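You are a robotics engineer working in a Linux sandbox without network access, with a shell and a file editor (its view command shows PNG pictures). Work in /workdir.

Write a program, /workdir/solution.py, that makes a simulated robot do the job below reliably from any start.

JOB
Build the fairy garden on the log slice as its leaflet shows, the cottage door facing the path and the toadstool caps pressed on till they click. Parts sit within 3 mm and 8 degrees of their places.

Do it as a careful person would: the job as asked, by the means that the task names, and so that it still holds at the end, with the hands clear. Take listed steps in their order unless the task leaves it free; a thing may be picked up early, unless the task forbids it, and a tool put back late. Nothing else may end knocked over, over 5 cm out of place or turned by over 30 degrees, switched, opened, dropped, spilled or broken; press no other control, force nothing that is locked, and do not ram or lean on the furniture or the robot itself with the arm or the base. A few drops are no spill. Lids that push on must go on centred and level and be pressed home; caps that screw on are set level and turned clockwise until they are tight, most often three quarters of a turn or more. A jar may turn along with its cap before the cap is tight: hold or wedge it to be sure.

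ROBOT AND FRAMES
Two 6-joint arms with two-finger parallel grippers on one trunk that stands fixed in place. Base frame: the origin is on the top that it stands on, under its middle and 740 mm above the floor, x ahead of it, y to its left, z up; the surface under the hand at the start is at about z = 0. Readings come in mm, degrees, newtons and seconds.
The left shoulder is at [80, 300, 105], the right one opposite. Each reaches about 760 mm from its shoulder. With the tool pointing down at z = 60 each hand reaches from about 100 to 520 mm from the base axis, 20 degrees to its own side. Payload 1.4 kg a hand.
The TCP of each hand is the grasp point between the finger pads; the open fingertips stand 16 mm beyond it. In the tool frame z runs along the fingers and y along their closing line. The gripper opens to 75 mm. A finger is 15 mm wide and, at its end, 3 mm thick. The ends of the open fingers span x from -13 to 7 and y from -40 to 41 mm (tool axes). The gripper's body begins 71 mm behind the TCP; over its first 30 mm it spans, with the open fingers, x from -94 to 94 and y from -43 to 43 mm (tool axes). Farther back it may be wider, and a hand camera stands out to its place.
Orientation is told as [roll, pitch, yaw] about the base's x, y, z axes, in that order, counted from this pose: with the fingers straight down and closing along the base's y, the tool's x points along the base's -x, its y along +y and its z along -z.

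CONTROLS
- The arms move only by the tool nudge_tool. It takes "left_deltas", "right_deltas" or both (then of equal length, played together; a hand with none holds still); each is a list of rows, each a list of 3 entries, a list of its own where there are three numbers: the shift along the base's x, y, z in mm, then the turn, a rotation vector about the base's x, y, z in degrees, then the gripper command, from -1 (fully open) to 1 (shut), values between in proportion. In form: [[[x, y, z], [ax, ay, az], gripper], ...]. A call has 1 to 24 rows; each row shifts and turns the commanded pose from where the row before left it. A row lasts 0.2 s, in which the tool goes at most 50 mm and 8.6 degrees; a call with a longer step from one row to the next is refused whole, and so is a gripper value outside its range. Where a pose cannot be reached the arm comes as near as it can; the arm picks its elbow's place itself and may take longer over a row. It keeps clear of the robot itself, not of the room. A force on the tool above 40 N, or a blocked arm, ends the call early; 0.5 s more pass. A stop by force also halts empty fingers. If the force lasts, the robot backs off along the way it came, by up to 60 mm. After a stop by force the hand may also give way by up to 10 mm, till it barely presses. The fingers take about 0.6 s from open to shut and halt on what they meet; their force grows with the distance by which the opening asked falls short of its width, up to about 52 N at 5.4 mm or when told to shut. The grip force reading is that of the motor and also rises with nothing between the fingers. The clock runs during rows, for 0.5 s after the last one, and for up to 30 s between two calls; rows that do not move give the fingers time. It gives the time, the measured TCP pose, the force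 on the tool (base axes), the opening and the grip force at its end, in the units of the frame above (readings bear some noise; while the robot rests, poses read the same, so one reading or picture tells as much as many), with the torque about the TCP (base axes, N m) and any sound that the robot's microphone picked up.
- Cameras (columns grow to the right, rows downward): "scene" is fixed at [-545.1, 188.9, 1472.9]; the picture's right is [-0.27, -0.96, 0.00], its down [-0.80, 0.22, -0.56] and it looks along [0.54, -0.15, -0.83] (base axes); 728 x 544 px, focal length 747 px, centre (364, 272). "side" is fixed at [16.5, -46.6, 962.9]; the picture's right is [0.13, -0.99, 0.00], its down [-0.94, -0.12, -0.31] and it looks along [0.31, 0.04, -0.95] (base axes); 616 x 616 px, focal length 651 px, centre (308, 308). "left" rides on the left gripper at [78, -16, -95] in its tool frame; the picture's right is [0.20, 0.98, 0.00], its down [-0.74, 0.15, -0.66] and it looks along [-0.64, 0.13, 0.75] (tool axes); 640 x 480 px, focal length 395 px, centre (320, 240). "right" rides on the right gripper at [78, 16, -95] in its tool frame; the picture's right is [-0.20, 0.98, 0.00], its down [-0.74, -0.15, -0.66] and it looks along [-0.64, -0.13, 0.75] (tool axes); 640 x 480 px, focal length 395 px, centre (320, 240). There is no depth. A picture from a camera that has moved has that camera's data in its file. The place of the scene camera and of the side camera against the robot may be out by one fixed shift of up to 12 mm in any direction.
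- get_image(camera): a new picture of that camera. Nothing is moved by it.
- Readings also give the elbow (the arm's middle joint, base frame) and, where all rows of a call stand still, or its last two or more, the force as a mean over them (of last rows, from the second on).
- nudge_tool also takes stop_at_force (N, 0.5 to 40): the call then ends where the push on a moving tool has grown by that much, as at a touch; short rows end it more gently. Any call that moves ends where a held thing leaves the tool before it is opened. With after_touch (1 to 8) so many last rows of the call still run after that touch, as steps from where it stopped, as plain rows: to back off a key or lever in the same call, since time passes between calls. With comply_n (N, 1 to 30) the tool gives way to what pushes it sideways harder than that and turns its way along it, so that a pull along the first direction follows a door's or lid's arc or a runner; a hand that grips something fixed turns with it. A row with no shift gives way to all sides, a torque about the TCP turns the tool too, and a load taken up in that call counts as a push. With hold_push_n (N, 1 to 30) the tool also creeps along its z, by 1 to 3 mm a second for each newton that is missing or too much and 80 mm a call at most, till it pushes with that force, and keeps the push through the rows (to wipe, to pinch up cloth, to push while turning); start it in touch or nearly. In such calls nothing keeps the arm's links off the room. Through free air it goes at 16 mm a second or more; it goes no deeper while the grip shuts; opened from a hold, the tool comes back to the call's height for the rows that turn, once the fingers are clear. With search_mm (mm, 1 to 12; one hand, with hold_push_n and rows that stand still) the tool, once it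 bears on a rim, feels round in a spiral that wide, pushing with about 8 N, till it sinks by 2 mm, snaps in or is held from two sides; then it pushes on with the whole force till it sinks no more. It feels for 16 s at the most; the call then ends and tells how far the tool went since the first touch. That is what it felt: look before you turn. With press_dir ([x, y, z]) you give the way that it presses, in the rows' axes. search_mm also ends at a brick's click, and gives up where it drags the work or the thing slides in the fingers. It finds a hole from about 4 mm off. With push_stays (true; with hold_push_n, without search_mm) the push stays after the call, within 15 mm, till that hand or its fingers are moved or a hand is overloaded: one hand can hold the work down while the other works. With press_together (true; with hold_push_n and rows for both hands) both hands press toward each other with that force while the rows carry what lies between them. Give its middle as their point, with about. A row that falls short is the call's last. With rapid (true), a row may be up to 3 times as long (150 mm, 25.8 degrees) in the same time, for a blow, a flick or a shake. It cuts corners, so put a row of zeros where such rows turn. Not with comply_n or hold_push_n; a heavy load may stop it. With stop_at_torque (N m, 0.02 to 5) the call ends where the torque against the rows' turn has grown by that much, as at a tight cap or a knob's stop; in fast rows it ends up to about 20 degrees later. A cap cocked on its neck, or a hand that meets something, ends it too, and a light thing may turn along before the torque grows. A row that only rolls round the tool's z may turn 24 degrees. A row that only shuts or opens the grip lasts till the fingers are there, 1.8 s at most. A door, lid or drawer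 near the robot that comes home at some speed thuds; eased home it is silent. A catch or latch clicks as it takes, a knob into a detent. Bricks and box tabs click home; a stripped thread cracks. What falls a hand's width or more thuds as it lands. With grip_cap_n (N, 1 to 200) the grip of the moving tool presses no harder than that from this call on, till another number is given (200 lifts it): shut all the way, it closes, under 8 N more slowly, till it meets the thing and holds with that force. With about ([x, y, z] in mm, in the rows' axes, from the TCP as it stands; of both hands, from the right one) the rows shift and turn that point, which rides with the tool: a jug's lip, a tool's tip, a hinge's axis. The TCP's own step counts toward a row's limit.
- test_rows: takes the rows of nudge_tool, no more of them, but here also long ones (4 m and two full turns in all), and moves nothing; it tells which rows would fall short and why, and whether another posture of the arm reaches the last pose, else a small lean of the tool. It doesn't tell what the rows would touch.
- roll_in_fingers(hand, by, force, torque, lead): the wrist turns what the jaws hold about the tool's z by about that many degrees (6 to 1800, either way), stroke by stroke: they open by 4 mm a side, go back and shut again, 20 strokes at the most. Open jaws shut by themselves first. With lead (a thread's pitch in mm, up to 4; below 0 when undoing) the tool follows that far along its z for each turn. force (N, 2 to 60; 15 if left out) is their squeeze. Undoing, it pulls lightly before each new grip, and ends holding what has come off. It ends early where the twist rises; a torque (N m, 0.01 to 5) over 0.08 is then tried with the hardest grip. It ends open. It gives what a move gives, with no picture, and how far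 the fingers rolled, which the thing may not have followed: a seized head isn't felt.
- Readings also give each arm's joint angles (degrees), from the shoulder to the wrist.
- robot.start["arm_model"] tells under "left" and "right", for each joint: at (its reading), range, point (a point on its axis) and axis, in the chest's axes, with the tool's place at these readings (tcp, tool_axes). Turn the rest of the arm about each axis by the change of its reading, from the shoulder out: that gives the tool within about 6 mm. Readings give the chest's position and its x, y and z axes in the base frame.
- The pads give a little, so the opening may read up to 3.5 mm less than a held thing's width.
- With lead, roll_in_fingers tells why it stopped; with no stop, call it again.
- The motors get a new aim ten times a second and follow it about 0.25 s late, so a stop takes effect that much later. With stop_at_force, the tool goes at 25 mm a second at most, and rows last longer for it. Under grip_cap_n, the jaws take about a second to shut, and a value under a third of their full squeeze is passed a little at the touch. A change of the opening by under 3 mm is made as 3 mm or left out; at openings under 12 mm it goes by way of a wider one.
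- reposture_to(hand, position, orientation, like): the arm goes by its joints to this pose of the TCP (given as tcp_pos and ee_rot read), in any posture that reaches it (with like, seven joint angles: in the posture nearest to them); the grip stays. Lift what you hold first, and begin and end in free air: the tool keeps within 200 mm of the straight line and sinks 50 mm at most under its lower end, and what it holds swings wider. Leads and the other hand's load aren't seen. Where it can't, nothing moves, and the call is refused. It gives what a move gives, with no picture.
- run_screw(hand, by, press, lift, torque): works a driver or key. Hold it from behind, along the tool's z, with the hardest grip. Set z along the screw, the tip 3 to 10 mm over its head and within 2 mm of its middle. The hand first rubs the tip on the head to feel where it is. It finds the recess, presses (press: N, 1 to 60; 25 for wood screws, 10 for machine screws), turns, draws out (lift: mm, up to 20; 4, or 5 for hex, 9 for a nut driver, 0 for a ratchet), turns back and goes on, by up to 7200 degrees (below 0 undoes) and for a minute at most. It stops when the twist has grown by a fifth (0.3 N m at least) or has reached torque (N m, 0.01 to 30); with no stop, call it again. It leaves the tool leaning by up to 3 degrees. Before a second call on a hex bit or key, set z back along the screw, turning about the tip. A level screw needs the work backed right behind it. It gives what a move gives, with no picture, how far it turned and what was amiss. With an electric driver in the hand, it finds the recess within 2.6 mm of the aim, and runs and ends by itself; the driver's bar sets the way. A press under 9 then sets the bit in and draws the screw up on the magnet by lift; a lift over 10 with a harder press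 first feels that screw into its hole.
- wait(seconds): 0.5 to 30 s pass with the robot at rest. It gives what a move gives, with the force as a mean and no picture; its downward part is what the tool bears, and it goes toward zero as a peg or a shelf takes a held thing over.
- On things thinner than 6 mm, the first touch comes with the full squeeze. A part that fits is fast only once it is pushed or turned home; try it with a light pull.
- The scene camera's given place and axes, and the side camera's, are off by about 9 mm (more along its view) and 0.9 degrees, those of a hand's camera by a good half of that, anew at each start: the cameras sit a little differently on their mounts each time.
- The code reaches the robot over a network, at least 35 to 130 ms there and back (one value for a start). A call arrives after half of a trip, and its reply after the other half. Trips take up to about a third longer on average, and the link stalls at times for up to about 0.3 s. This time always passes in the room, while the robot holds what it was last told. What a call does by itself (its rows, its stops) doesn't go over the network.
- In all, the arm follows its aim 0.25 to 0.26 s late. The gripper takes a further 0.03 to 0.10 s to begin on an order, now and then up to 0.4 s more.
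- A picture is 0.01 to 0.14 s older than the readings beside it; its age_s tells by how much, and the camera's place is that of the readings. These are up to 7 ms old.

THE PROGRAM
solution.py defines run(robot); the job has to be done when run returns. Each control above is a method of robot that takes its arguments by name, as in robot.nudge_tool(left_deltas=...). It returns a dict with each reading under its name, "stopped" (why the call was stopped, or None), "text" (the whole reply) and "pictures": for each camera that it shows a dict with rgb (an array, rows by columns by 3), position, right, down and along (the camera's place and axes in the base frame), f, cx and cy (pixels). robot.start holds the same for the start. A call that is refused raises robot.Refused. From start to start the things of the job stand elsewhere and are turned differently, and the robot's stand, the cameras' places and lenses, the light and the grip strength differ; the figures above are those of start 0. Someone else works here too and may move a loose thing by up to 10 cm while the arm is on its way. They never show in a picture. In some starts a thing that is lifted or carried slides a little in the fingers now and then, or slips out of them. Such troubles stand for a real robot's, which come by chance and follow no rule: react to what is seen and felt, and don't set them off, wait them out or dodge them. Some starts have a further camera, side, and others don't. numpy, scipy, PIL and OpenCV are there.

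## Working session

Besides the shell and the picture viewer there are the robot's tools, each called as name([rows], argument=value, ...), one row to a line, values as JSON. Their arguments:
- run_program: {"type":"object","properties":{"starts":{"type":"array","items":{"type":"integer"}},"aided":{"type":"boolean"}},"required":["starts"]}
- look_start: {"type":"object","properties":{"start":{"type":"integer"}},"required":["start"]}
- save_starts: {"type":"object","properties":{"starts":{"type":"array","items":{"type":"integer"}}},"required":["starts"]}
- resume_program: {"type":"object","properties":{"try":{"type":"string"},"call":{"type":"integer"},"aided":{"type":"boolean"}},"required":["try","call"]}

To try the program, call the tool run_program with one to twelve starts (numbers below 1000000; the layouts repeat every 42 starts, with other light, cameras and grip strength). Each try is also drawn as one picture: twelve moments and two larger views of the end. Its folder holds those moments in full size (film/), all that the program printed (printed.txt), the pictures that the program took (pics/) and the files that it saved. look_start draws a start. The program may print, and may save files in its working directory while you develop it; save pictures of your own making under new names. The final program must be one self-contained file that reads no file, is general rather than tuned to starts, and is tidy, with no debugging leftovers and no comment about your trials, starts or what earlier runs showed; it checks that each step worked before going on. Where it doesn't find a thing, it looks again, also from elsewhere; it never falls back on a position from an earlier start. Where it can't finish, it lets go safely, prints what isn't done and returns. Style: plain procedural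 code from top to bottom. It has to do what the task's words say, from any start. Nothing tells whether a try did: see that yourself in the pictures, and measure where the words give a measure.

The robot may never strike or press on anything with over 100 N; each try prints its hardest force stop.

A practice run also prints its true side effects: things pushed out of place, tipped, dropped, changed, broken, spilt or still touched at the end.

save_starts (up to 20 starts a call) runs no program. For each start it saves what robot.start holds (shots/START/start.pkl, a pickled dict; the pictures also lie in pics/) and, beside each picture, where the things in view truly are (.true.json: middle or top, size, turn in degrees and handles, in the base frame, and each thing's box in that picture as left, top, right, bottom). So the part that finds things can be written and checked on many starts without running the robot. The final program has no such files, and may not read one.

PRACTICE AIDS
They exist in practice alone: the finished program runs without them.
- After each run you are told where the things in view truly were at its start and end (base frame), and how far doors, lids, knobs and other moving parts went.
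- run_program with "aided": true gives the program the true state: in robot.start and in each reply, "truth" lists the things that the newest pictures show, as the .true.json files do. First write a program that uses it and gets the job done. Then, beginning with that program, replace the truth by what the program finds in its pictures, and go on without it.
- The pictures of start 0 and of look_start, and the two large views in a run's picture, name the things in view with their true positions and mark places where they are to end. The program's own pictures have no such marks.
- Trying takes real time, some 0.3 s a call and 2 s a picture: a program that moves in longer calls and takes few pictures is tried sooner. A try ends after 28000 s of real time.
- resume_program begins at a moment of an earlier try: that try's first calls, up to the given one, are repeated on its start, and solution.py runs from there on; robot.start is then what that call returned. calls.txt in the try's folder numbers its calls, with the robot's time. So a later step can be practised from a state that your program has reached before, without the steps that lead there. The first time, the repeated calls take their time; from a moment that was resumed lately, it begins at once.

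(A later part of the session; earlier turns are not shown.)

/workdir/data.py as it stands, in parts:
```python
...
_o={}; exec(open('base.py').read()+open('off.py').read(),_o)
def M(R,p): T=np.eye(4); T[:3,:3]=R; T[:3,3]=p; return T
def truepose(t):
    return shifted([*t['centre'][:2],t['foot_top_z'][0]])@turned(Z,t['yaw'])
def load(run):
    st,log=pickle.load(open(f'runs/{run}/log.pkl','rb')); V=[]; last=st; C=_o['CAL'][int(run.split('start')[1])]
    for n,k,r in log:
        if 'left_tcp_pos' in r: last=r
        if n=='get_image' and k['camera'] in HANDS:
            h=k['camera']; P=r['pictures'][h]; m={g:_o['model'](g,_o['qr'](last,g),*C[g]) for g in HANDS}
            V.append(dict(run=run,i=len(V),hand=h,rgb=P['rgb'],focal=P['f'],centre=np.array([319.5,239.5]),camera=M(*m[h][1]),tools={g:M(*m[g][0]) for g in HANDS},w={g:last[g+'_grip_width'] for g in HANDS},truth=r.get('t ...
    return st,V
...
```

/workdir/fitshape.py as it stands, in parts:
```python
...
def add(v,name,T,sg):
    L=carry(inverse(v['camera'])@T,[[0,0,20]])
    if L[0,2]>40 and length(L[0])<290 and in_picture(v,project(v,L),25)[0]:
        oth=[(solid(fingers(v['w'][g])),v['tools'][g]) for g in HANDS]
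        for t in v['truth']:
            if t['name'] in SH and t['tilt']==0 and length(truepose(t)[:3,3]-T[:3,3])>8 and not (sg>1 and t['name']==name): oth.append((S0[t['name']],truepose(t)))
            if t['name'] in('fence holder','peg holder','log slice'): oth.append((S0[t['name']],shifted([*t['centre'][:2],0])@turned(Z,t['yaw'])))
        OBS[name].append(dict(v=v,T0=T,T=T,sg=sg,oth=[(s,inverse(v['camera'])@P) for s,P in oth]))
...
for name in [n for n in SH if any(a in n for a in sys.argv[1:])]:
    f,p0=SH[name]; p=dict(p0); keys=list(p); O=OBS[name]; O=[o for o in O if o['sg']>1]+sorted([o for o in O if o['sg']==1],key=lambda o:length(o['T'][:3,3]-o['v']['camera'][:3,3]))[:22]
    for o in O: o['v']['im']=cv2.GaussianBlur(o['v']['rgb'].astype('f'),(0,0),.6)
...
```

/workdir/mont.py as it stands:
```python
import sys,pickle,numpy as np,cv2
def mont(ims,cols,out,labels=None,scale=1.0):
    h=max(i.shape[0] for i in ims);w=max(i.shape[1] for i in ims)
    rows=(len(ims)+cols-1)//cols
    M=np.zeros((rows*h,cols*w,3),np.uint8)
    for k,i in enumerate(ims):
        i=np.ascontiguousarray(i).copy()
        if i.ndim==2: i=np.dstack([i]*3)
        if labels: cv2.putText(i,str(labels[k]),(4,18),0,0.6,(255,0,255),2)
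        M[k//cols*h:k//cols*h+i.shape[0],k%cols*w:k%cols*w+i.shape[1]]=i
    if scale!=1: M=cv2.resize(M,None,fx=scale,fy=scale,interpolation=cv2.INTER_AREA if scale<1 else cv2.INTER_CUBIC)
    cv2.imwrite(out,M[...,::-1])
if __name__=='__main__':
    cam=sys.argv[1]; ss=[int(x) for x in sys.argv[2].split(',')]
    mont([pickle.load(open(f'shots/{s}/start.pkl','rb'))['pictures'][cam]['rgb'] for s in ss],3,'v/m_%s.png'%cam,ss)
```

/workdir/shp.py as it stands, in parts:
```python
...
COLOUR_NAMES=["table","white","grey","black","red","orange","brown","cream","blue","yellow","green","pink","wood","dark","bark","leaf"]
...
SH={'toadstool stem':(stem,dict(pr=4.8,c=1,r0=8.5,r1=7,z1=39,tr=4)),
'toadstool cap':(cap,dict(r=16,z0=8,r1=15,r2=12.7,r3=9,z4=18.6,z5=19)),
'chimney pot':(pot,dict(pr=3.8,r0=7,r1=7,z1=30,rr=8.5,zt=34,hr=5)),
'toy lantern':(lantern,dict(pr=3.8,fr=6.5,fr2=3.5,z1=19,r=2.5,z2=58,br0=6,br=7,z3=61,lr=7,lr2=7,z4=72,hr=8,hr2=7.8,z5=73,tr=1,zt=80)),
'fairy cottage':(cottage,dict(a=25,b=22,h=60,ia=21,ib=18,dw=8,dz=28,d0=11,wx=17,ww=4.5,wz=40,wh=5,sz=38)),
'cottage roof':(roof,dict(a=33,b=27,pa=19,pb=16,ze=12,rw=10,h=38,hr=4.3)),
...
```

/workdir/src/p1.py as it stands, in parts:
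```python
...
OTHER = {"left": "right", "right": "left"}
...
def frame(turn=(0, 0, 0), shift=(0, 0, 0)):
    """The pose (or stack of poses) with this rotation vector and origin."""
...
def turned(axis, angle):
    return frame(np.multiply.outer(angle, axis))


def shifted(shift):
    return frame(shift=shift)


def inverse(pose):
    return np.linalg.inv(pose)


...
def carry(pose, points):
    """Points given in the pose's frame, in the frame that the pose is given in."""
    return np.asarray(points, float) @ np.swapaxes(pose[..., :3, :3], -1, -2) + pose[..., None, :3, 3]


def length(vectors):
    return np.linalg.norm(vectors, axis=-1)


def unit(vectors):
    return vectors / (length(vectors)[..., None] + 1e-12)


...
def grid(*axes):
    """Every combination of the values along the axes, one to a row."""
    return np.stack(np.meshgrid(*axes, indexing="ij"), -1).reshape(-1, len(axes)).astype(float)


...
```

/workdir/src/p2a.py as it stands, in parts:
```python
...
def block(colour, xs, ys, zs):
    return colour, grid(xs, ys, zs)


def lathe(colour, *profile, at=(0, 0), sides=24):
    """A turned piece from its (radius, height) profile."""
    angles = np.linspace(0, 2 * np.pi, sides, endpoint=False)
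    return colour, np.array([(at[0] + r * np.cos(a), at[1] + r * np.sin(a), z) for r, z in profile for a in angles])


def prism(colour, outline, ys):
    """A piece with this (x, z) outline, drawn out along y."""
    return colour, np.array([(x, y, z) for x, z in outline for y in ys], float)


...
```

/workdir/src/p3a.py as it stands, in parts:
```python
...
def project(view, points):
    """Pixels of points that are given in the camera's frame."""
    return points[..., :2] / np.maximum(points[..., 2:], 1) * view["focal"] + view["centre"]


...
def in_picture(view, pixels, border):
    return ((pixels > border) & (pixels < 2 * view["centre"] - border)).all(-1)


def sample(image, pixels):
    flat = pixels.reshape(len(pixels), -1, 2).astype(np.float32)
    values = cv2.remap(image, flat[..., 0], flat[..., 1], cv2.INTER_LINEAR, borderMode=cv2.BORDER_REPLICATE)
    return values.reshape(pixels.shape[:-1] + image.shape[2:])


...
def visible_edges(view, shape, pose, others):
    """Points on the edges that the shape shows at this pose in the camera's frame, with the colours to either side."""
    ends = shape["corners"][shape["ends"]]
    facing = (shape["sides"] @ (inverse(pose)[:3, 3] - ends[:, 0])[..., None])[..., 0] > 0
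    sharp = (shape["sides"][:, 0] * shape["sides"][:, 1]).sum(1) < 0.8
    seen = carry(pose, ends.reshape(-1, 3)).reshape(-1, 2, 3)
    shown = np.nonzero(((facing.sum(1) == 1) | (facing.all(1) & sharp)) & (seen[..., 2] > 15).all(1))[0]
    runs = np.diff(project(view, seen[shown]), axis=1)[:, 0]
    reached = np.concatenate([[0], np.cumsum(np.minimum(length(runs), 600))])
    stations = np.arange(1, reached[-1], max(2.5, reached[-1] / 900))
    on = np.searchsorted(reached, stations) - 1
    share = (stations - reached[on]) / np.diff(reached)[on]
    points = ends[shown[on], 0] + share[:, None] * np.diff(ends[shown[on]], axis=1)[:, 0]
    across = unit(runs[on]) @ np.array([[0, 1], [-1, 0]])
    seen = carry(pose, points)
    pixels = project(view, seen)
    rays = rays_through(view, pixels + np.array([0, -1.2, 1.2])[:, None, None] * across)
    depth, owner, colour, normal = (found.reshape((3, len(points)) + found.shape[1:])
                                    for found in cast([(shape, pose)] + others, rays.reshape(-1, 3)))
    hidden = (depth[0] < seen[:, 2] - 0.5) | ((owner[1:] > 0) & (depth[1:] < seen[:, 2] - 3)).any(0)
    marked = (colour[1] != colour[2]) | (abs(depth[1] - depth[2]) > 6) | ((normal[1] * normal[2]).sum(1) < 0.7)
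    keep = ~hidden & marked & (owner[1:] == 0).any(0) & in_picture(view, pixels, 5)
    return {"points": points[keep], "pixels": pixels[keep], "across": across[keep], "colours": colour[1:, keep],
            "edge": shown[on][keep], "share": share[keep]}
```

View /workdir/v/a.png

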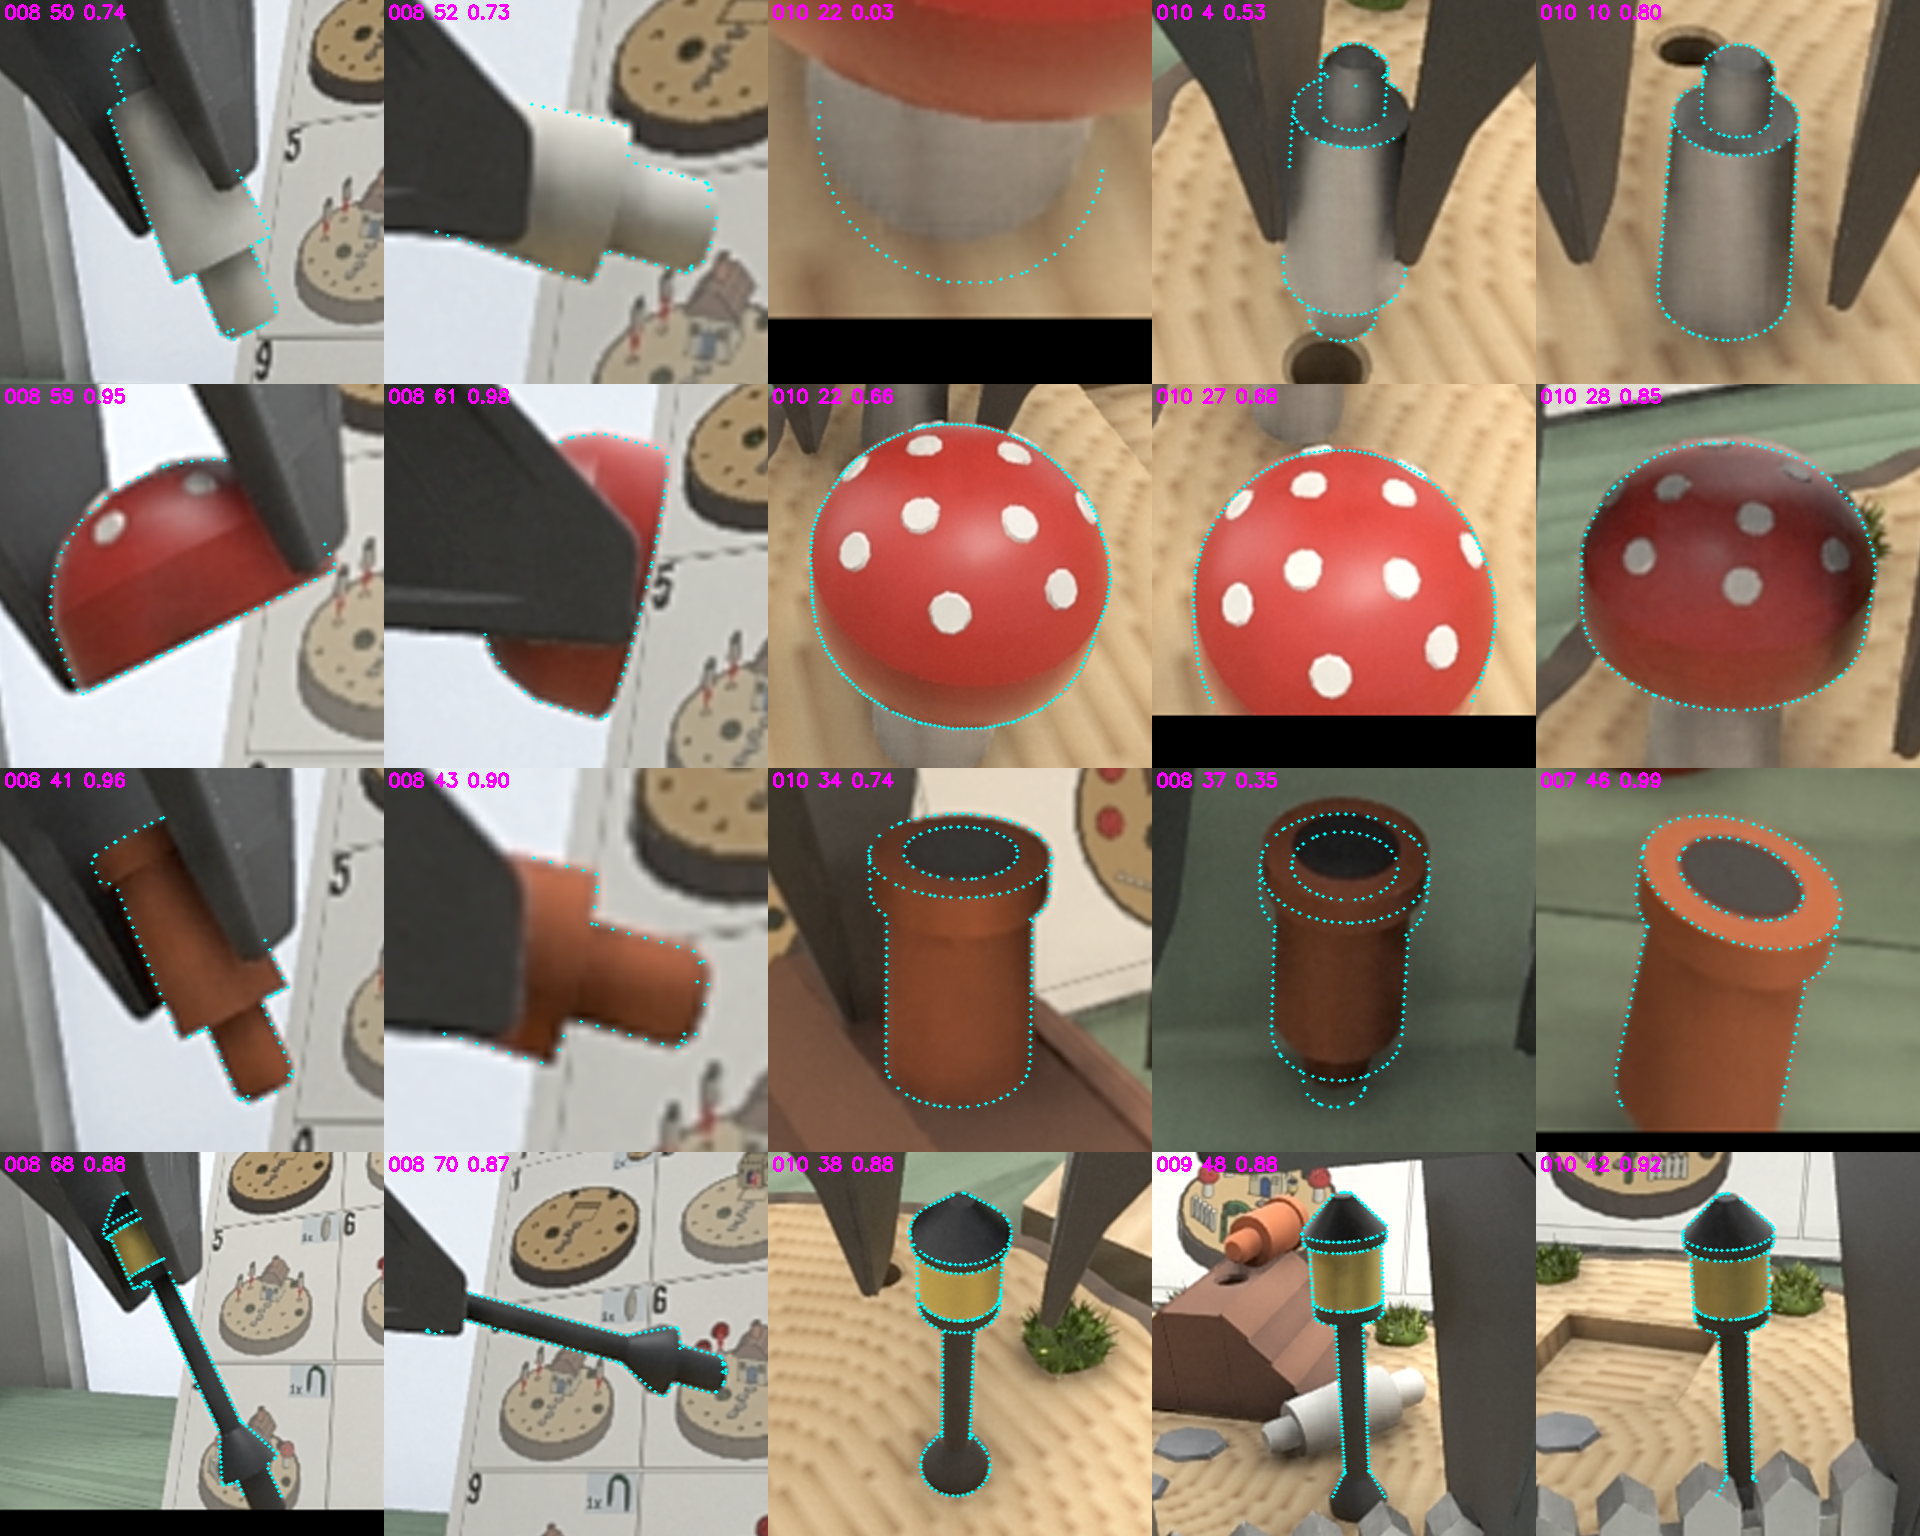

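```bash
cd /workdir && time python fitshape.py 'fairy' roof fence arch && python -c "
import cv2; im=cv2.imread('v/a.png'); cv2.imwrite('v/a.png',cv2.resize(im,None,fx=.85,fy=.85,interpolation=cv2.INTER_AREA))"
```

```text
fairy cottage 23 [0.21 0.41] {'a': 25.08, 'b': 22.15, 'h': 58.66, 'ia': 20.11, 'ib': 16.37, 'dw': 10.44, 'dz': 30.31, 'd0': 10.9, 'wx': 17.5, 'ww': 4.27, 'wz': 38.3, 'wh': 6.09, 'sz': 37.12}
cottage roof 26 [0.17 0.4 ] {'a': 33.49, 'b': 27.36, 'pa': 18.49, 'pb': 15.69, 'ze': 12.68, 'rw': 9.05, 'h': 38.31, 'hr': 4.23}
picket fence 27 [0.23 0.44] {'w': 3.94, 'd': 10.94, 'z0': 11.92, 't': 3.38, 't2': 3.41, 'zs': 42.38, 'h': 46.37, 'ra': 18.13, 'rb': 31.92, 'rt': 1.76, 'rh': 2.51, 'pr': 2.88}
rose arch 27 [0.16 0.36] {'t': 4.96, 'ri': 18.04, 'ro': 25.92, 'zc': 55.03, 'pr': 2.86, 'ri2': 18.05, 'ro2': 25.97}
real	0m11.797s
user	0m11.474s
sys	0m0.469s
```

View /workdir/v/a.png

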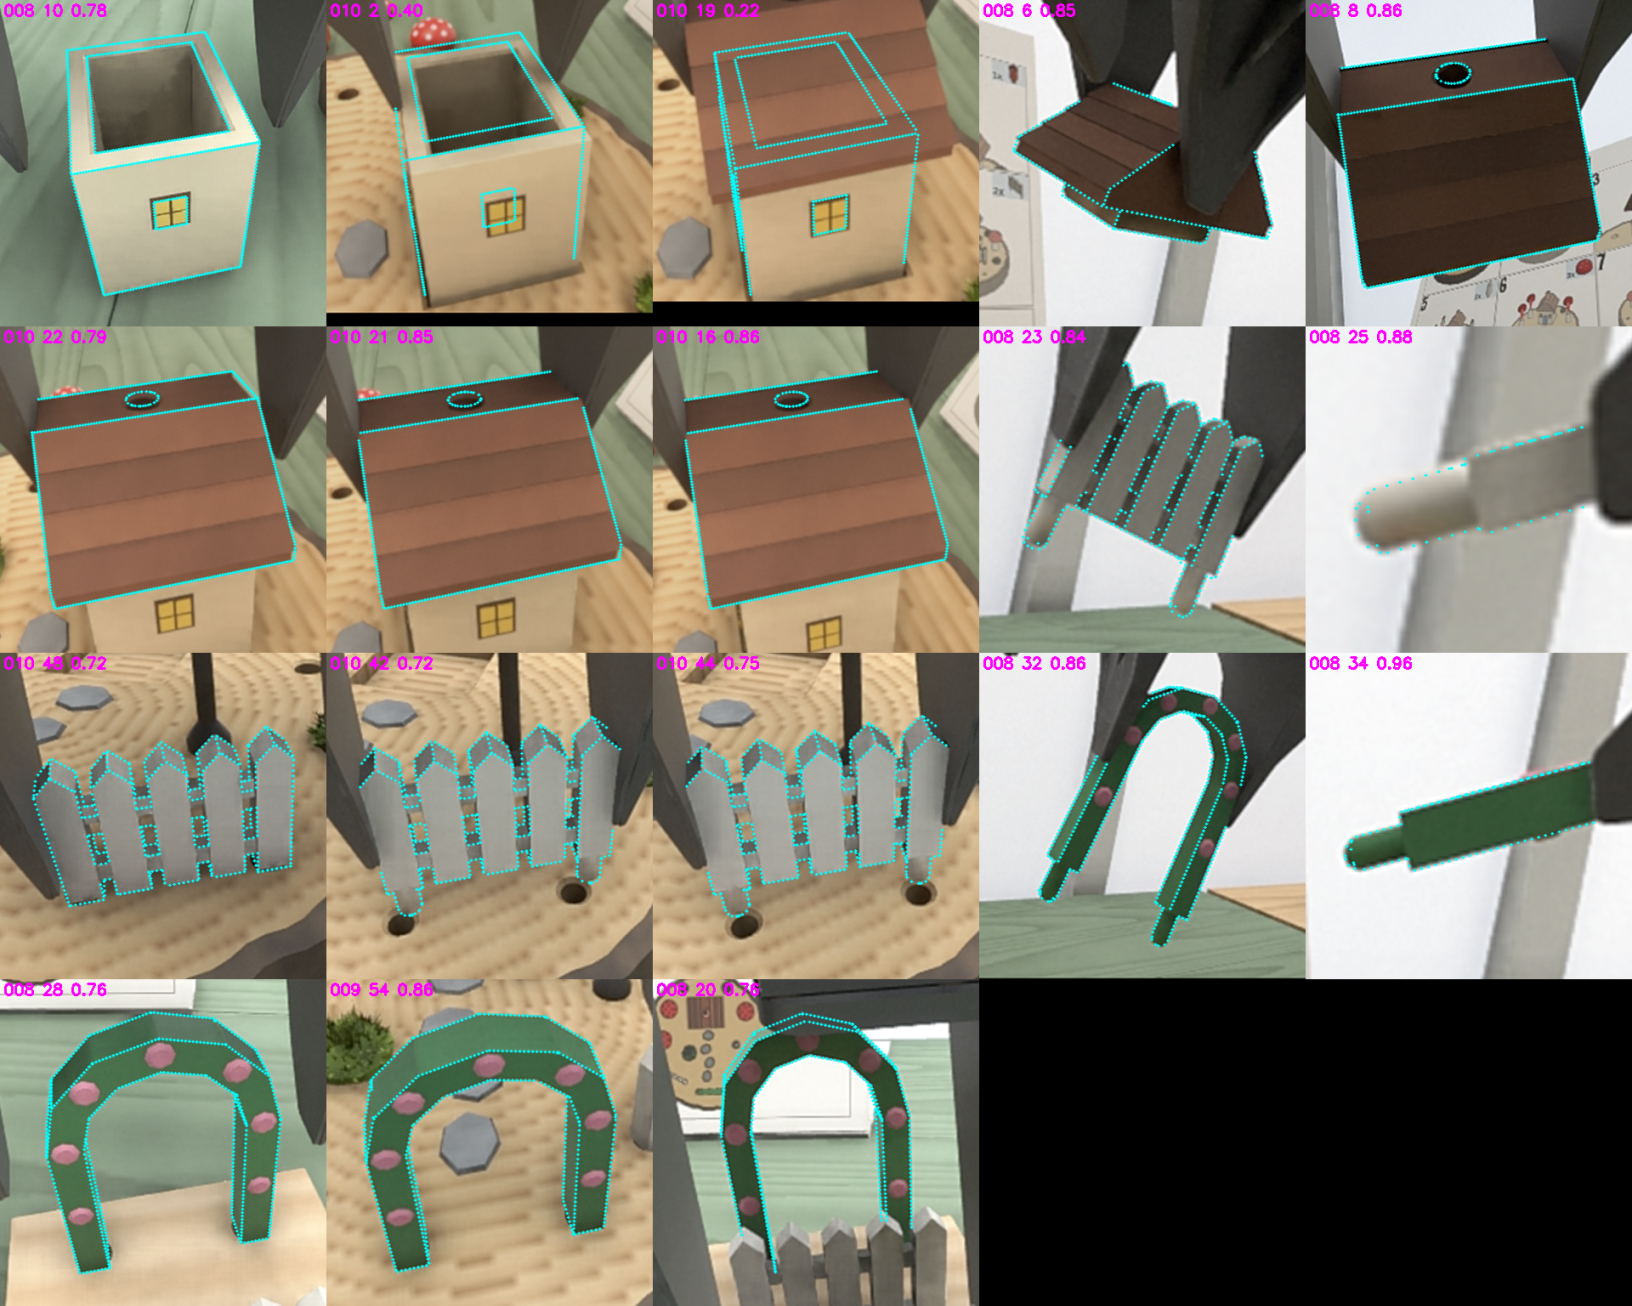

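```bash
cd /workdir && cat > t.py <<'E'
from data import *
ALL=pickle.load(open('cal3.pkl','rb'))
S=.27; g=(np.arange(920)-459.5)*S; P=np.stack(np.meshgrid(g,-g),-1).reshape(-1,2); P=np.c_[P,0*P[:,0]]
A=0;W=0
for v in ALL[::2]:
    R,t=v['est']; t=t*.987; C=turned(Z,.25)@M(R,t); C[0,3]-=.5; L=carry(inverse(C),P); u=(L[:,:2]/L[:,2:]*395.1+[319.5,239.5]).reshape(920,920,2).astype('f')
    w=cv2.remap(v['P']['rgb'],u[...,0],u[...,1],cv2.INTER_CUBIC).astype('f'); d=P-C[:3,3]
    m=cv2.morphologyEx((w[...,0]>w[...,2]*1.25).astype('u1'),cv2.MORPH_CLOSE,np.ones((91,91))); m=cv2.erode(m,np.ones((9,9)))+1e-3
    wt=(abs(d[:,2])**3/length(d)**5*4e4).reshape(920,920)**3*m*(w.sum(-1)>0); A=A+w*wt[...,None]; W=W+wt
im=(A/W[...,None]).clip(0,255).astype('u1')
for x in range(-120,121,20):
    for y in range(-120,121,20): cv2.circle(im,(int(459.5+x/S+.5),int(459.5-y/S+.5)),2 if x and y else 3,(0,0,255),-1)
out=[]
for run in('007_start4','010_start4','008_start6'):
    st,V=load(run)
    for v in V:
        for t in v['truth']:
            if t['name']=='fairy cottage' and t['tilt']==0:
                T=inverse(v['camera'])@truepose(t)
                for f,n in(('front',-Y),('side',X),('side',-X)):
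                    c=carry(T,[n*23+30*Z]); 
                    if c[0,2]>50 and in_picture(v,project(v,c),60)[0]: out.append((f,-(T[:3,:3]@n)@c[0]/length(c[0])**3,v,T,n))
faces=[]
for f in('front','side'):
    for o in sorted([o for o in out if o[0]==f],key=lambda o:-o[1])[:2]:
        _,_,v,T,n=o; a,z=np.meshgrid((np.arange(360)-179.5)/6,66-np.arange(460)/6); Q=n*(22 if f=='front' else 25)+a[...,None]*np.cross(Z,n)+z[...,None]*Z
        w=sample(v['rgb'],project(v,carry(T,Q.reshape(-1,3))).reshape(460,360,2)).copy()
        for x in range(-30,31,10):
            for y in range(0,61,10): cv2.circle(w,(180+x*6,(66-y)*6),2,(255,0,0),-1)
        faces.append(w)
cv2.imwrite('v/a.png',np.hstack([im,np.vstack([np.hstack(faces[:2]),np.hstack(faces[2:])])])[...,::-1])
E
python t.py
```

```text
(no output)
```

View /workdir/v/a.png

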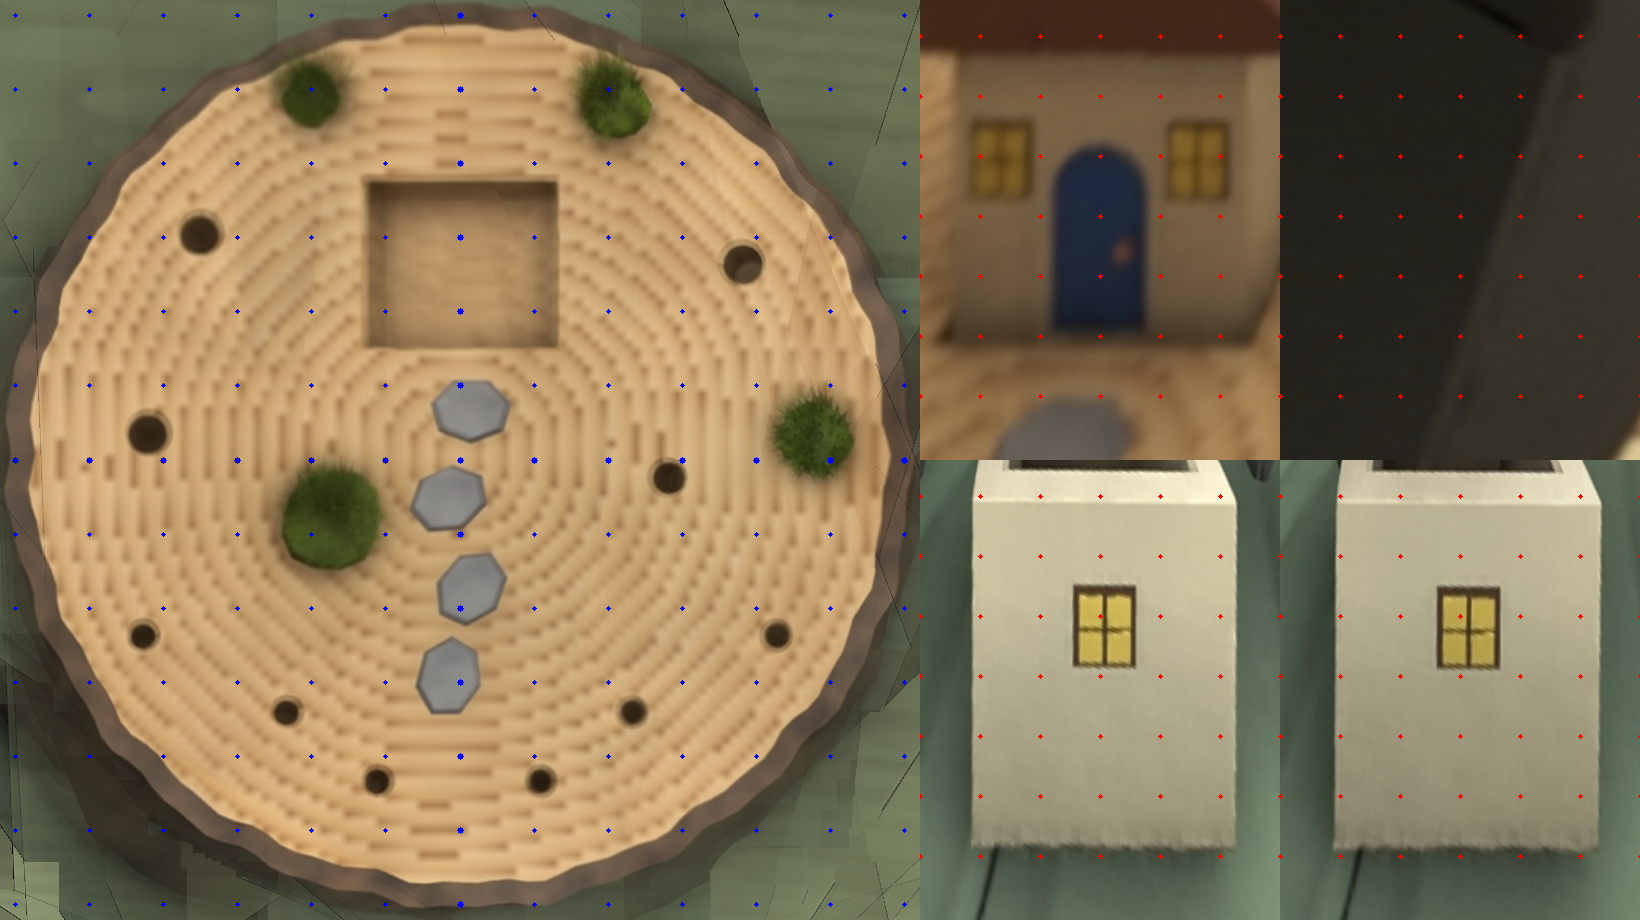

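```bash
cd /workdir && cat >> shp.py <<'E'
HO=[(-70.2,61,5.3),(-84.3,7.2,5.3),(76.4,53,5.3),(56.4,-4.5,4.3),(-85.6,-47.4,3.4),(-46.8,-68.1,3.4),(85.6,-47.2,3.4),(46.7,-68,3.4),(-22.4,-86.6,3.4),(21.8,-86.6,3.4)]
def slab(p):
    P=[lathe("bark",(121,0),(121,36.5),sides=32),lathe("wood",(111,35),(111,37),sides=32)]
    for k,(x,y,r) in enumerate(HO): r+=p['dr']; P.append(lathe("dark",(r,p['hz']-.15),(r,p['hz']),at=(x+p['x%d'%k],y+p['y%d'%k]),sides=16))
    a=np.arange(7)*2*np.pi/7
    for k in range(4):
        c=(p['sa']*np.cos(a)+1j*p['sb']*np.sin(a))*np.exp(1j*(p['s%d'%k]/10))+p['sx%d'%k]+1j*p['sy%d'%k]
        P.append(("grey",np.array([(u.real,u.imag,z) for u in c for z in(p['sz0'],p['sz'])])))
    for x,y,r in((-40,98,11),(41,97,12),(95.5,7,13),(-35,-16,15)): P.append(lathe("leaf",(r,37),(r,38+r*.8),(r/2,38+r*1.3),at=(x,y),sides=8))
    return P
SH['log slice']=(slab,dict(dr=0,hz=37.4,sa=10.5,sb=8.3,sz0=38,sz=39,**{c+str(k):0 for k in range(10) for c in'xy'},**{'s%d'%k:4*k for k in range(4)},**{'sx%d'%k:3*(-1)**k for k in range(4)},**{'sy%d'%k:13.7-24*k for k in range(4)}))
def cottage(p):
    a,b=25,22
    P=[block("cream",(-a,a),(-b,b),(0,60)),block("dark",(-p['ia'],p['ia']),(-p['ib'],p['ib']),(p['h']-1,p['h']+.1))]
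    w,z=p['dw'],p['dz']; P.append(prism("blue",[(-w,p['d0']),(w,p['d0'])]+[(w*np.cos(t),z+w*np.sin(t)) for t in np.linspace(0,np.pi,7)],(-b-.3,-b+1)))
    for s in (-1,1):
        P.append(block("yellow",(s*p['wx']-p['ww'],s*p['wx']+p['ww']),(-b-.3,-b+1),(p['wz']-p['wh'],p['wz']+p['wh'])))
        P.append(block("yellow",(s*(a-1),s*(a+.3)),(-p['ww'],p['ww']),(p['wz']-p['wh'],p['wz']+p['wh'])))
    return P
SH['fairy cottage']=(cottage,dict(h=60,ia=20,ib=17,dw=8,dz=34,d0=11,wx=16.5,ww=5,wz=39,wh=6.7))
E
sed -i "s/for run in('007_start4'/for run in('006_start4','006_start6','007_start4'/; s/; S0\['log slice'\]=.*//; s/if t\['name'\] in('fence holder','peg holder','log slice')/if t['name'] in('fence holder','peg holder')/; s/\[:22\]/[:100 if 'log' in name else 22]/; s/O=OBS\[name\];/O=[o for o in OBS[name] if 'log' not in name or o['v']['run'][:3]=='006'];/; s/length(L\[0\])<290/length(L[0])<(400 if 'log' in name else 290)/" fitshape.py
sed -i 's/keep = ~hidden & marked/vague = np.isin(colour[1:], [COLOUR_NAMES.index("bark"), COLOUR_NAMES.index("leaf")]).any(0)\n    keep = ~hidden \& ~vague \& marked/' src/p3a.py
time python fitshape.py log fairy  && python -c "
import cv2; im=cv2.imread('v/a.png'); cv2.imwrite('v/a.png',im[:384])"
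```

```text
fairy cottage 23 [0.23 0.44] {'h': 59.88, 'ia': 19.99, 'ib': 16.25, 'dw': 8.41, 'dz': 34.02, 'd0': 11.01, 'wx': 16.43, 'ww': 5.22, 'wz': 39.28, 'wh': 6.96}
log slice 100 [0.29 0.57] {'dr': -0.12, 'hz': 37.01, 'sa': 10.78, 'sb': 8.41, 'sz0': 37.51, 'sz': 38.83, 'x0': 1.0, 'y0': 0.64, 'x1': 0.83, 'y1': 0.47, 'x2': 0.3, 'y2': -0.05, 'x3': 0.08, 'y3': -0.44, 'x4': 0.47, 'y4': 0.44, 'x5': 0.39, 'y5': 0.3, 'x6': 0.11, 'y6': -0.51, 'x7': 0.04, 'y7': -0.23, 'x8': 0.45, 'y8': 0.06, 'x9': 0.24, 'y9': -0.15, 's0': 0.66, 's1': 4.23, 's2': 8.54, 's3': 12.48, 'sx0': 3.27, 'sx1': -2.82, 'sx2': 3.08, 'sx3': -2.97, 'sy0': 13.48, 'sy1': -10.42, 'sy2': -34.3, 'sy3': -58.34}
real	0m15.023s
user	0m14.415s
sys	0m0.682s
```

View /workdir/v/a.png

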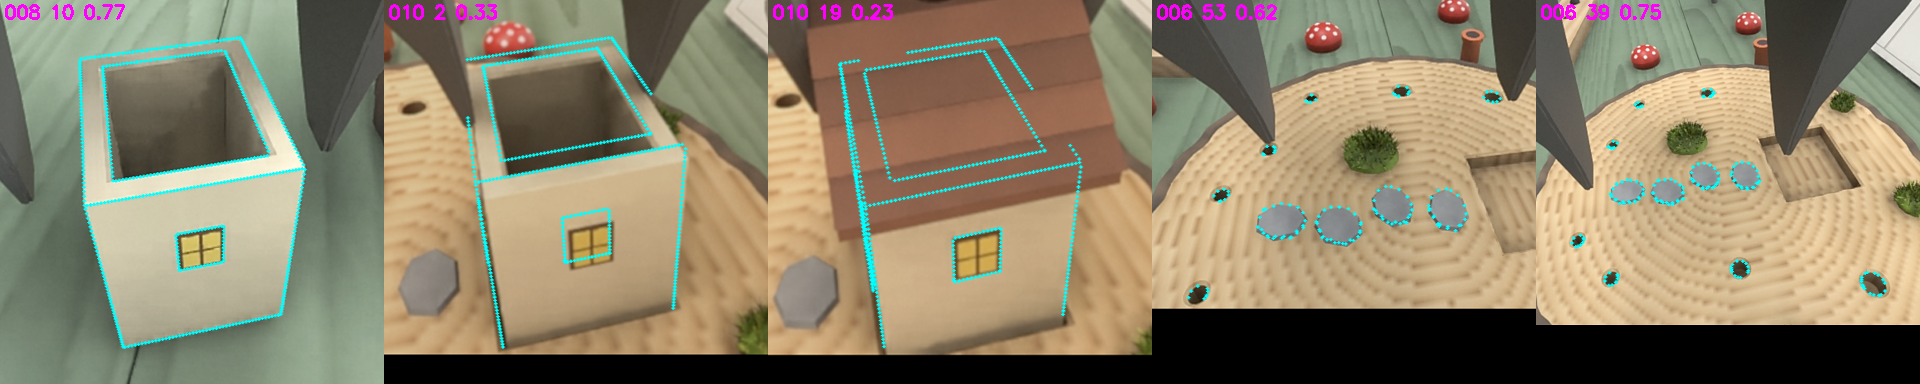

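```bash
cd /workdir && grep -h -o '"name": "peg holder"[^}]*' shots/4/pics/*.true.json | head -1; cat > src/p2.py <<'E'

# ---------------------------------------------------------------- shapes

def block(colour, xs, ys, zs):
    return colour, grid(xs, ys, zs)


def lathe(colour, *profile, at=(0, 0), sides=24):
    """A turned piece from its (radius, height) profile."""
    angles = np.linspace(0, 2 * np.pi, sides, endpoint=False)
    return colour, np.array([(at[0] + r * np.cos(a), at[1] + r * np.sin(a), z) for r, z in profile for a in angles])


def prism(colour, outline, ys):
    """A piece with this (x, z) outline, drawn out along y."""
    return colour, np.array([(x, y, z) for x, z in outline for y in ys], float)


def placed(piece, pose):
    return piece[0], carry(pose, piece[1])


def solid(pieces):
    """Faces, edges and extent of a shape that is made of coloured convex pieces."""
    hulls = [ConvexHull(corners) for _, corners in pieces]
    ends, sides = [], []
    for hull in hulls:
        for index, (triangle, neighbours) in enumerate(zip(hull.simplices, hull.neighbors)):
            for corner, neighbour in enumerate(neighbours):
                normals = hull.equations[[index, neighbour], :3]
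                if neighbour > index and normals[0] @ normals[1] < 0.9999:
                    ends.append(hull.points[np.delete(triangle, corner)])
                    sides.append(normals)
    faces = [np.unique(hull.equations.round(6), axis=0) for hull in hulls]
    most = max(map(len, faces))
    corners = np.concatenate([hull.points for hull in hulls])
    middles = np.array([(hull.min_bound + hull.max_bound) / 2 for hull in hulls])
    middle = (corners.min(0) + corners.max(0)) / 2
    return {"faces": np.array([np.pad(planes, ((0, most - len(planes)), (0, 0)), "edge") for planes in faces]),
            "colours": np.array([COLOUR_NAMES.index(colour) for colour, _ in pieces]),
            "middles": middles, "radii": np.array([length(h.points - m).max() for h, m in zip(hulls, middles)]),
            "middle": middle, "radius": length(corners - middle).max(), "corners": corners,
            "ends": np.array(ends), "sides": np.array(sides)}


def with_skin(shape, step):
    """Adds points on the shape's surface, about a step apart, with their normals and colours."""
    low, high = shape["corners"].min(0) - 1, shape["corners"].max(0) + 1
    found = []
    for axis, sign in grid(range(3), (1, -1)).astype(int):
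        spans = [np.linspace(a + 1.3, b - 1.3, int((b - a) / step) + 2) for a, b in zip(low, high)]
        spans[axis] = [(low if sign > 0 else high)[axis]]
        starts = grid(*spans)
        eye = shape["middle"] - 5000 * sign * np.eye(3)[axis]
        depth, owner, colour, normal = cast([(shape, shifted(-eye))], unit(starts - eye))
        square = (owner == 0) & (abs(normal[:, axis]) > 0.5)
        found.append(np.c_[eye + unit(starts - eye) * depth[:, None], normal, colour][square])
    skin = np.concatenate(found)
    return {**shape, "skin": skin[:, :3], "normals": skin[:, 3:6], "tints": skin[:, 6].astype(int)}


def cast(scene, rays):
    """What rays from the origin meet first among the (shape, pose) pairs: depth, index, colour and normal."""
    depth, owner = np.full(len(rays), 1e4), np.full(len(rays), -1)
    colour, normal = np.full(len(rays), -1), np.zeros((len(rays), 3))
    directions = unit(rays)
    for index, (shape, pose) in enumerate(scene):
        middles = carry(pose, shape["middles"])
        along = np.maximum(directions @ middles.T, 0)
        ray, piece = np.nonzero((middles ** 2).sum(1) - along ** 2 < shape["radii"] ** 2)
        if not len(ray):
            continue
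        normals = shape["faces"][..., :3] @ pose[:3, :3].T
        inside = normals @ pose[:3, 3] - shape["faces"][..., 3] - 0.04
        slope = (normals[piece] @ rays[ray, :, None])[..., 0]
        crossing = inside[piece] / np.where(slope == 0, -1e-9, slope)
        entries = np.where(slope <= 0, crossing, -1e9)
        entry = entries.max(1)
        hits = np.nonzero((entry < np.where(slope <= 0, 1e9, crossing).min(1)) & (entry > 0) & (entry < depth[ray]))[0]
        hits = hits[np.argsort(-entry[hits])]
        ray, piece = ray[hits], piece[hits]
        depth[ray], owner[ray], colour[ray] = entry[hits], index, shape["colours"][piece]
        normal[ray] = normals[piece, entries[hits].argmax(1)]
    return depth, owner, colour, normal


def half_round(radius, height, count):
    return [(radius * np.cos(a), height + radius * np.sin(a)) for a in np.linspace(0, np.pi, count)]


def pegs(colour):
    return [lathe(colour, (1.7, 0), (2.9, 1.5), (2.9, 11), at=(x, 0), sides=12) for x in (-22, 22)]


def hole(at, radius, top):
    return lathe("dark", (radius, top - 1), (radius, top), at=at, sides=16)


def stone(number):
    corners = lathe("stone", (1, 37.5), (1, 38.8), sides=7)[1] * (10.7, 8.4, 1)
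    return placed(("stone", corners), frame(23.5 * number * Z, (3 * (-1) ** number, 12 - 24 * number, 0)))


def finger_pieces(opening):
    tip = [(6.9, 0, 15.9), (-5.3, 0, 15.9), (5.7, 3.1, 14.2), (-5, 2.5, 14.2)]
    waist = [(6, 0, -11.4), (5.8, 7.5, -11.4), (-30, 0, -11.4), (-29, 3, -11.4)]
    root = [(6, 0, -60), (6, 27, -60), (-74, 0, -60), (-74, 8, -60)]
    return [("grey", (np.array(corners) + opening / 2 * Y) * (1, side, 1))
            for corners in (tip + waist, waist + root) for side in (1, -1)]


# Where the parts go, in the frame of the slice: x, y, height of the part's foot, and turn.
SEATS = {"cottage": [(0, 52, 28, 0)], "roof": [(0, 52, 80, 0)], "pot": [(0, 52, 108, 0)],
         "stem": [(-70, 60, 27, 0), (-84, 6, 27, 0), (76, 52, 27, 0)],
         "cap": [(-70, 60, 66, 0), (-84, 6, 66, 0), (76, 52, 66, 0)],
         "lantern": [(56, -6, 27, 0)], "fence": [(-66, -59, 27, -28), (66, -59, 27, 28)], "arch": [(0, -88, 27, 0)]}
ARCH_RIMS = list(zip(half_round(18, 55, 7), half_round(26, 55, 7)))

PIECES = {
    "slice": [lathe("bark", (121, 0), (121, 36.2), sides=32), lathe("wood", (112, 34), (112, 36.8), sides=32)]
    + [hole(seat[:2], 5.2, 37) for seat in SEATS["stem"]] + [hole(SEATS["lantern"][0][:2], 4.2, 37)]
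    + [hole(carry(frame(turn * Z, (x, y, 0)), [peg * X])[0, :2], 3.3, 37)
       for x, y, _, turn in SEATS["fence"] + SEATS["arch"] for peg in (-22, 22)]
    + [stone(number) for number in range(4)]
    + [lathe("leaf", (r, 36), (r, 38 + 0.6 * r), (r / 2, 38 + r), at=(x, y), sides=8)
       for x, y, r in ((-40, 96, 11), (41, 96, 12), (96, 6, 13), (-35, -17, 15))],
    "cottage": [block("cream", (-25, 25), (-22, 22), (0, 60)), block("shade", (-20, 20), (-16.5, 16.5), (59, 60.1)),
                prism("blue", [(-8.3, 11), (8.3, 11)] + half_round(8.3, 34, 7), (-22.3, -21))]
    + [block("yellow", xs, ys, (32.3, 46.2)) for side in (1, -1)
       for xs, ys in (((11.2 * side, 21.6 * side), (-22.3, -21)), ((24 * side, 25.3 * side), (-5.2, 5.2)))],
    "roof": [block("wood", (-18.5, 18.5), (-15.7, 15.7), (0, 8)), hole((0, 0), 4.2, 38.4),
             prism("brown", [(side * x, z) for side in (1, -1) for x, z in ((33.4, 8), (33.4, 12.7), (9, 38.3))],
                   (-27.3, 27.3))],
    "pot": [lathe("orange", (2.7, 0), (3.7, 1), (3.7, 10)), lathe("orange", (7.4, 10), (7, 30.2)),
            lathe("orange", (8.5, 30.2), (8.5, 34)), lathe("black", (5.35, 33), (5.35, 34.1))],
    "stem": [lathe("white", (3.5, 0), (4.85, 1.3), (4.85, 11)), lathe("white", (8.5, 11), (7.2, 39)),
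             lathe("white", (4, 39), (4, 45.7), (2.7, 47))],
    "cap": [lathe("red", (16.1, 0), (16.1, 8.1), (14.7, 11.5), (12.3, 14.5), (8.5, 17), (4, 18.4), (1, 19), sides=32)],
    "lantern": [lathe("black", (2.8, 0), (3.8, 1), (3.8, 11)), lathe("black", (7, 11), (2.8, 20.6)),
                lathe("black", (2.8, 20.6), (2.8, 57.6), sides=16), lathe("black", (6.9, 57.6), (6.9, 60.4)),
                lathe("yellow", (6.9, 60.4), (6.8, 71.5)), lathe("black", (7.9, 71.5), (7.9, 73.4), (1.8, 79.5))],
    "fence": pegs("white") + [block("white", (-22, 22), (-1.8, 1.8), (z - 2.5, z + 2.5)) for z in (18, 32)]
    + [prism("white", [(x - 4, 11.5), (x + 4, 11.5), (x + 4, 42.4), (x, 46.5), (x - 4, 42.4)], (-3.4, 3.4))
       for x in range(-22, 23, 11)],
    "arch": pegs("green") + [block("green", (18 * side, 26 * side), (-5, 5), (11, 55)) for side in (1, -1)]
    + [prism("green", first + second, (-5, 5)) for first, second in zip(ARCH_RIMS, ARCH_RIMS[1:])],
    "fence holder": [block("wood", (-45, 45), (-62, 62), (0, 20))],
    "peg holder": [block("wood", (-105, 105), (-20, 20), (0, 20))],
    "leaflet": [placed(block("paper", (-210, 210), (0, 3), (0, 297)), turned(X, -27))],
}
SKIN_STEPS = {"slice": 5, "leaflet": 12, "fence holder": 5, "peg holder": 5, "cottage": 3.5, "roof": 3.5}
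SHAPES = {kind: with_skin(solid(pieces), SKIN_STEPS.get(kind, 2.5)) for kind, pieces in PIECES.items()}

E
cat > hand.py <<'E'
def row_of_balls(start, end, count):
    return np.linspace(start, end, count)
# Balls (x, y, z, radius) that fill the robot: a finger from its inner face, the hand, and the links.
FINGER_BALLS = np.concatenate([row_of_balls((6.5 - r, r, z, r), (back + s, s, z, s), count) for z, back, r, s, count in (
    (14.3, -6, 1.7, 1.6, 4), (10.5, -10, 2, 1.8, 5), (6, -14, 2.4, 2, 5), (1, -19, 2.8, 2.2, 6), (-5, -24, 3.3, 2.5, 6),
    (-12, -31, 4, 3, 6), (-21, -39, 6, 4, 6), (-32, -50, 8.5, 5, 5), (-45, -64, 11, 7, 5), (-58, -92, 12, 8, 6))])
HAND_BALLS = np.concatenate([np.c_[grid((-78, -55, -32, -8), (-30, 0, 30), [-78]), np.full(12, 17)],
                             row_of_balls((-44, 0, -105, 32), (-44, 0, -185, 32), 4),
                             row_of_balls((0, 0, -135, 8), (70, 0, -115, 8), 5)])
E
cat > t.py <<'E'
from data import *
from mont import mont
exec(open('hand.py').read())
st,V=load('007_start4'); ims=[]; C=_o['CAL'][4]
for i in (12,15,17,19,22,24):
    v=V[i]; g=OTHER[v['hand']]; T=inverse(v['camera'])@v['tools'][g]; im=(255*(v['rgb']/255.)**.6).astype('u1')
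    cam=inverse(v['tools'][g])@M(*_o['model'](g,_o['qr'](v['r'],g),*C[g])[1])
    Bl=np.concatenate([(FINGER_BALLS+[0,v['w'][g]/2,0,0])*[1,s,1,1] for s in(1,-1)]+[HAND_BALLS]); L=carry(T,Bl[:,:3])
    for u,l,b in zip(project(v,L),L,Bl): cv2.circle(im,tuple(u.round().astype(int)),int(round(b[3]*395/l[2])),(0,255,255),1)
    K=project(v,carry(T@cam,grid((-15,15),(-15,15),(-30,0)))).round().astype(int)
    for a in range(8):
        for b in(1,2,4): cv2.line(im,tuple(K[a]),tuple(K[a^b]),(255,0,0),1)
    ims.append(im[::-1,::-1])
mont(ims,3,'v/a.png')
E
python t.py
```

```text
"name": "peg holder", "centre": [228.0, 308.0, 10.0], "size": [210.0, 50.0, 20.0], "yaw": -91.0, "tilt": 0, "foot_top_z": [0.0, 20.0]Traceback (most recent call last):
  File "/workdir/t.py", line 4, in <module>
    st,V=load('007_start4'); ims=[]; C=_o['CAL'][4]
                                       ^^
NameError: name '_o' is not defined
```

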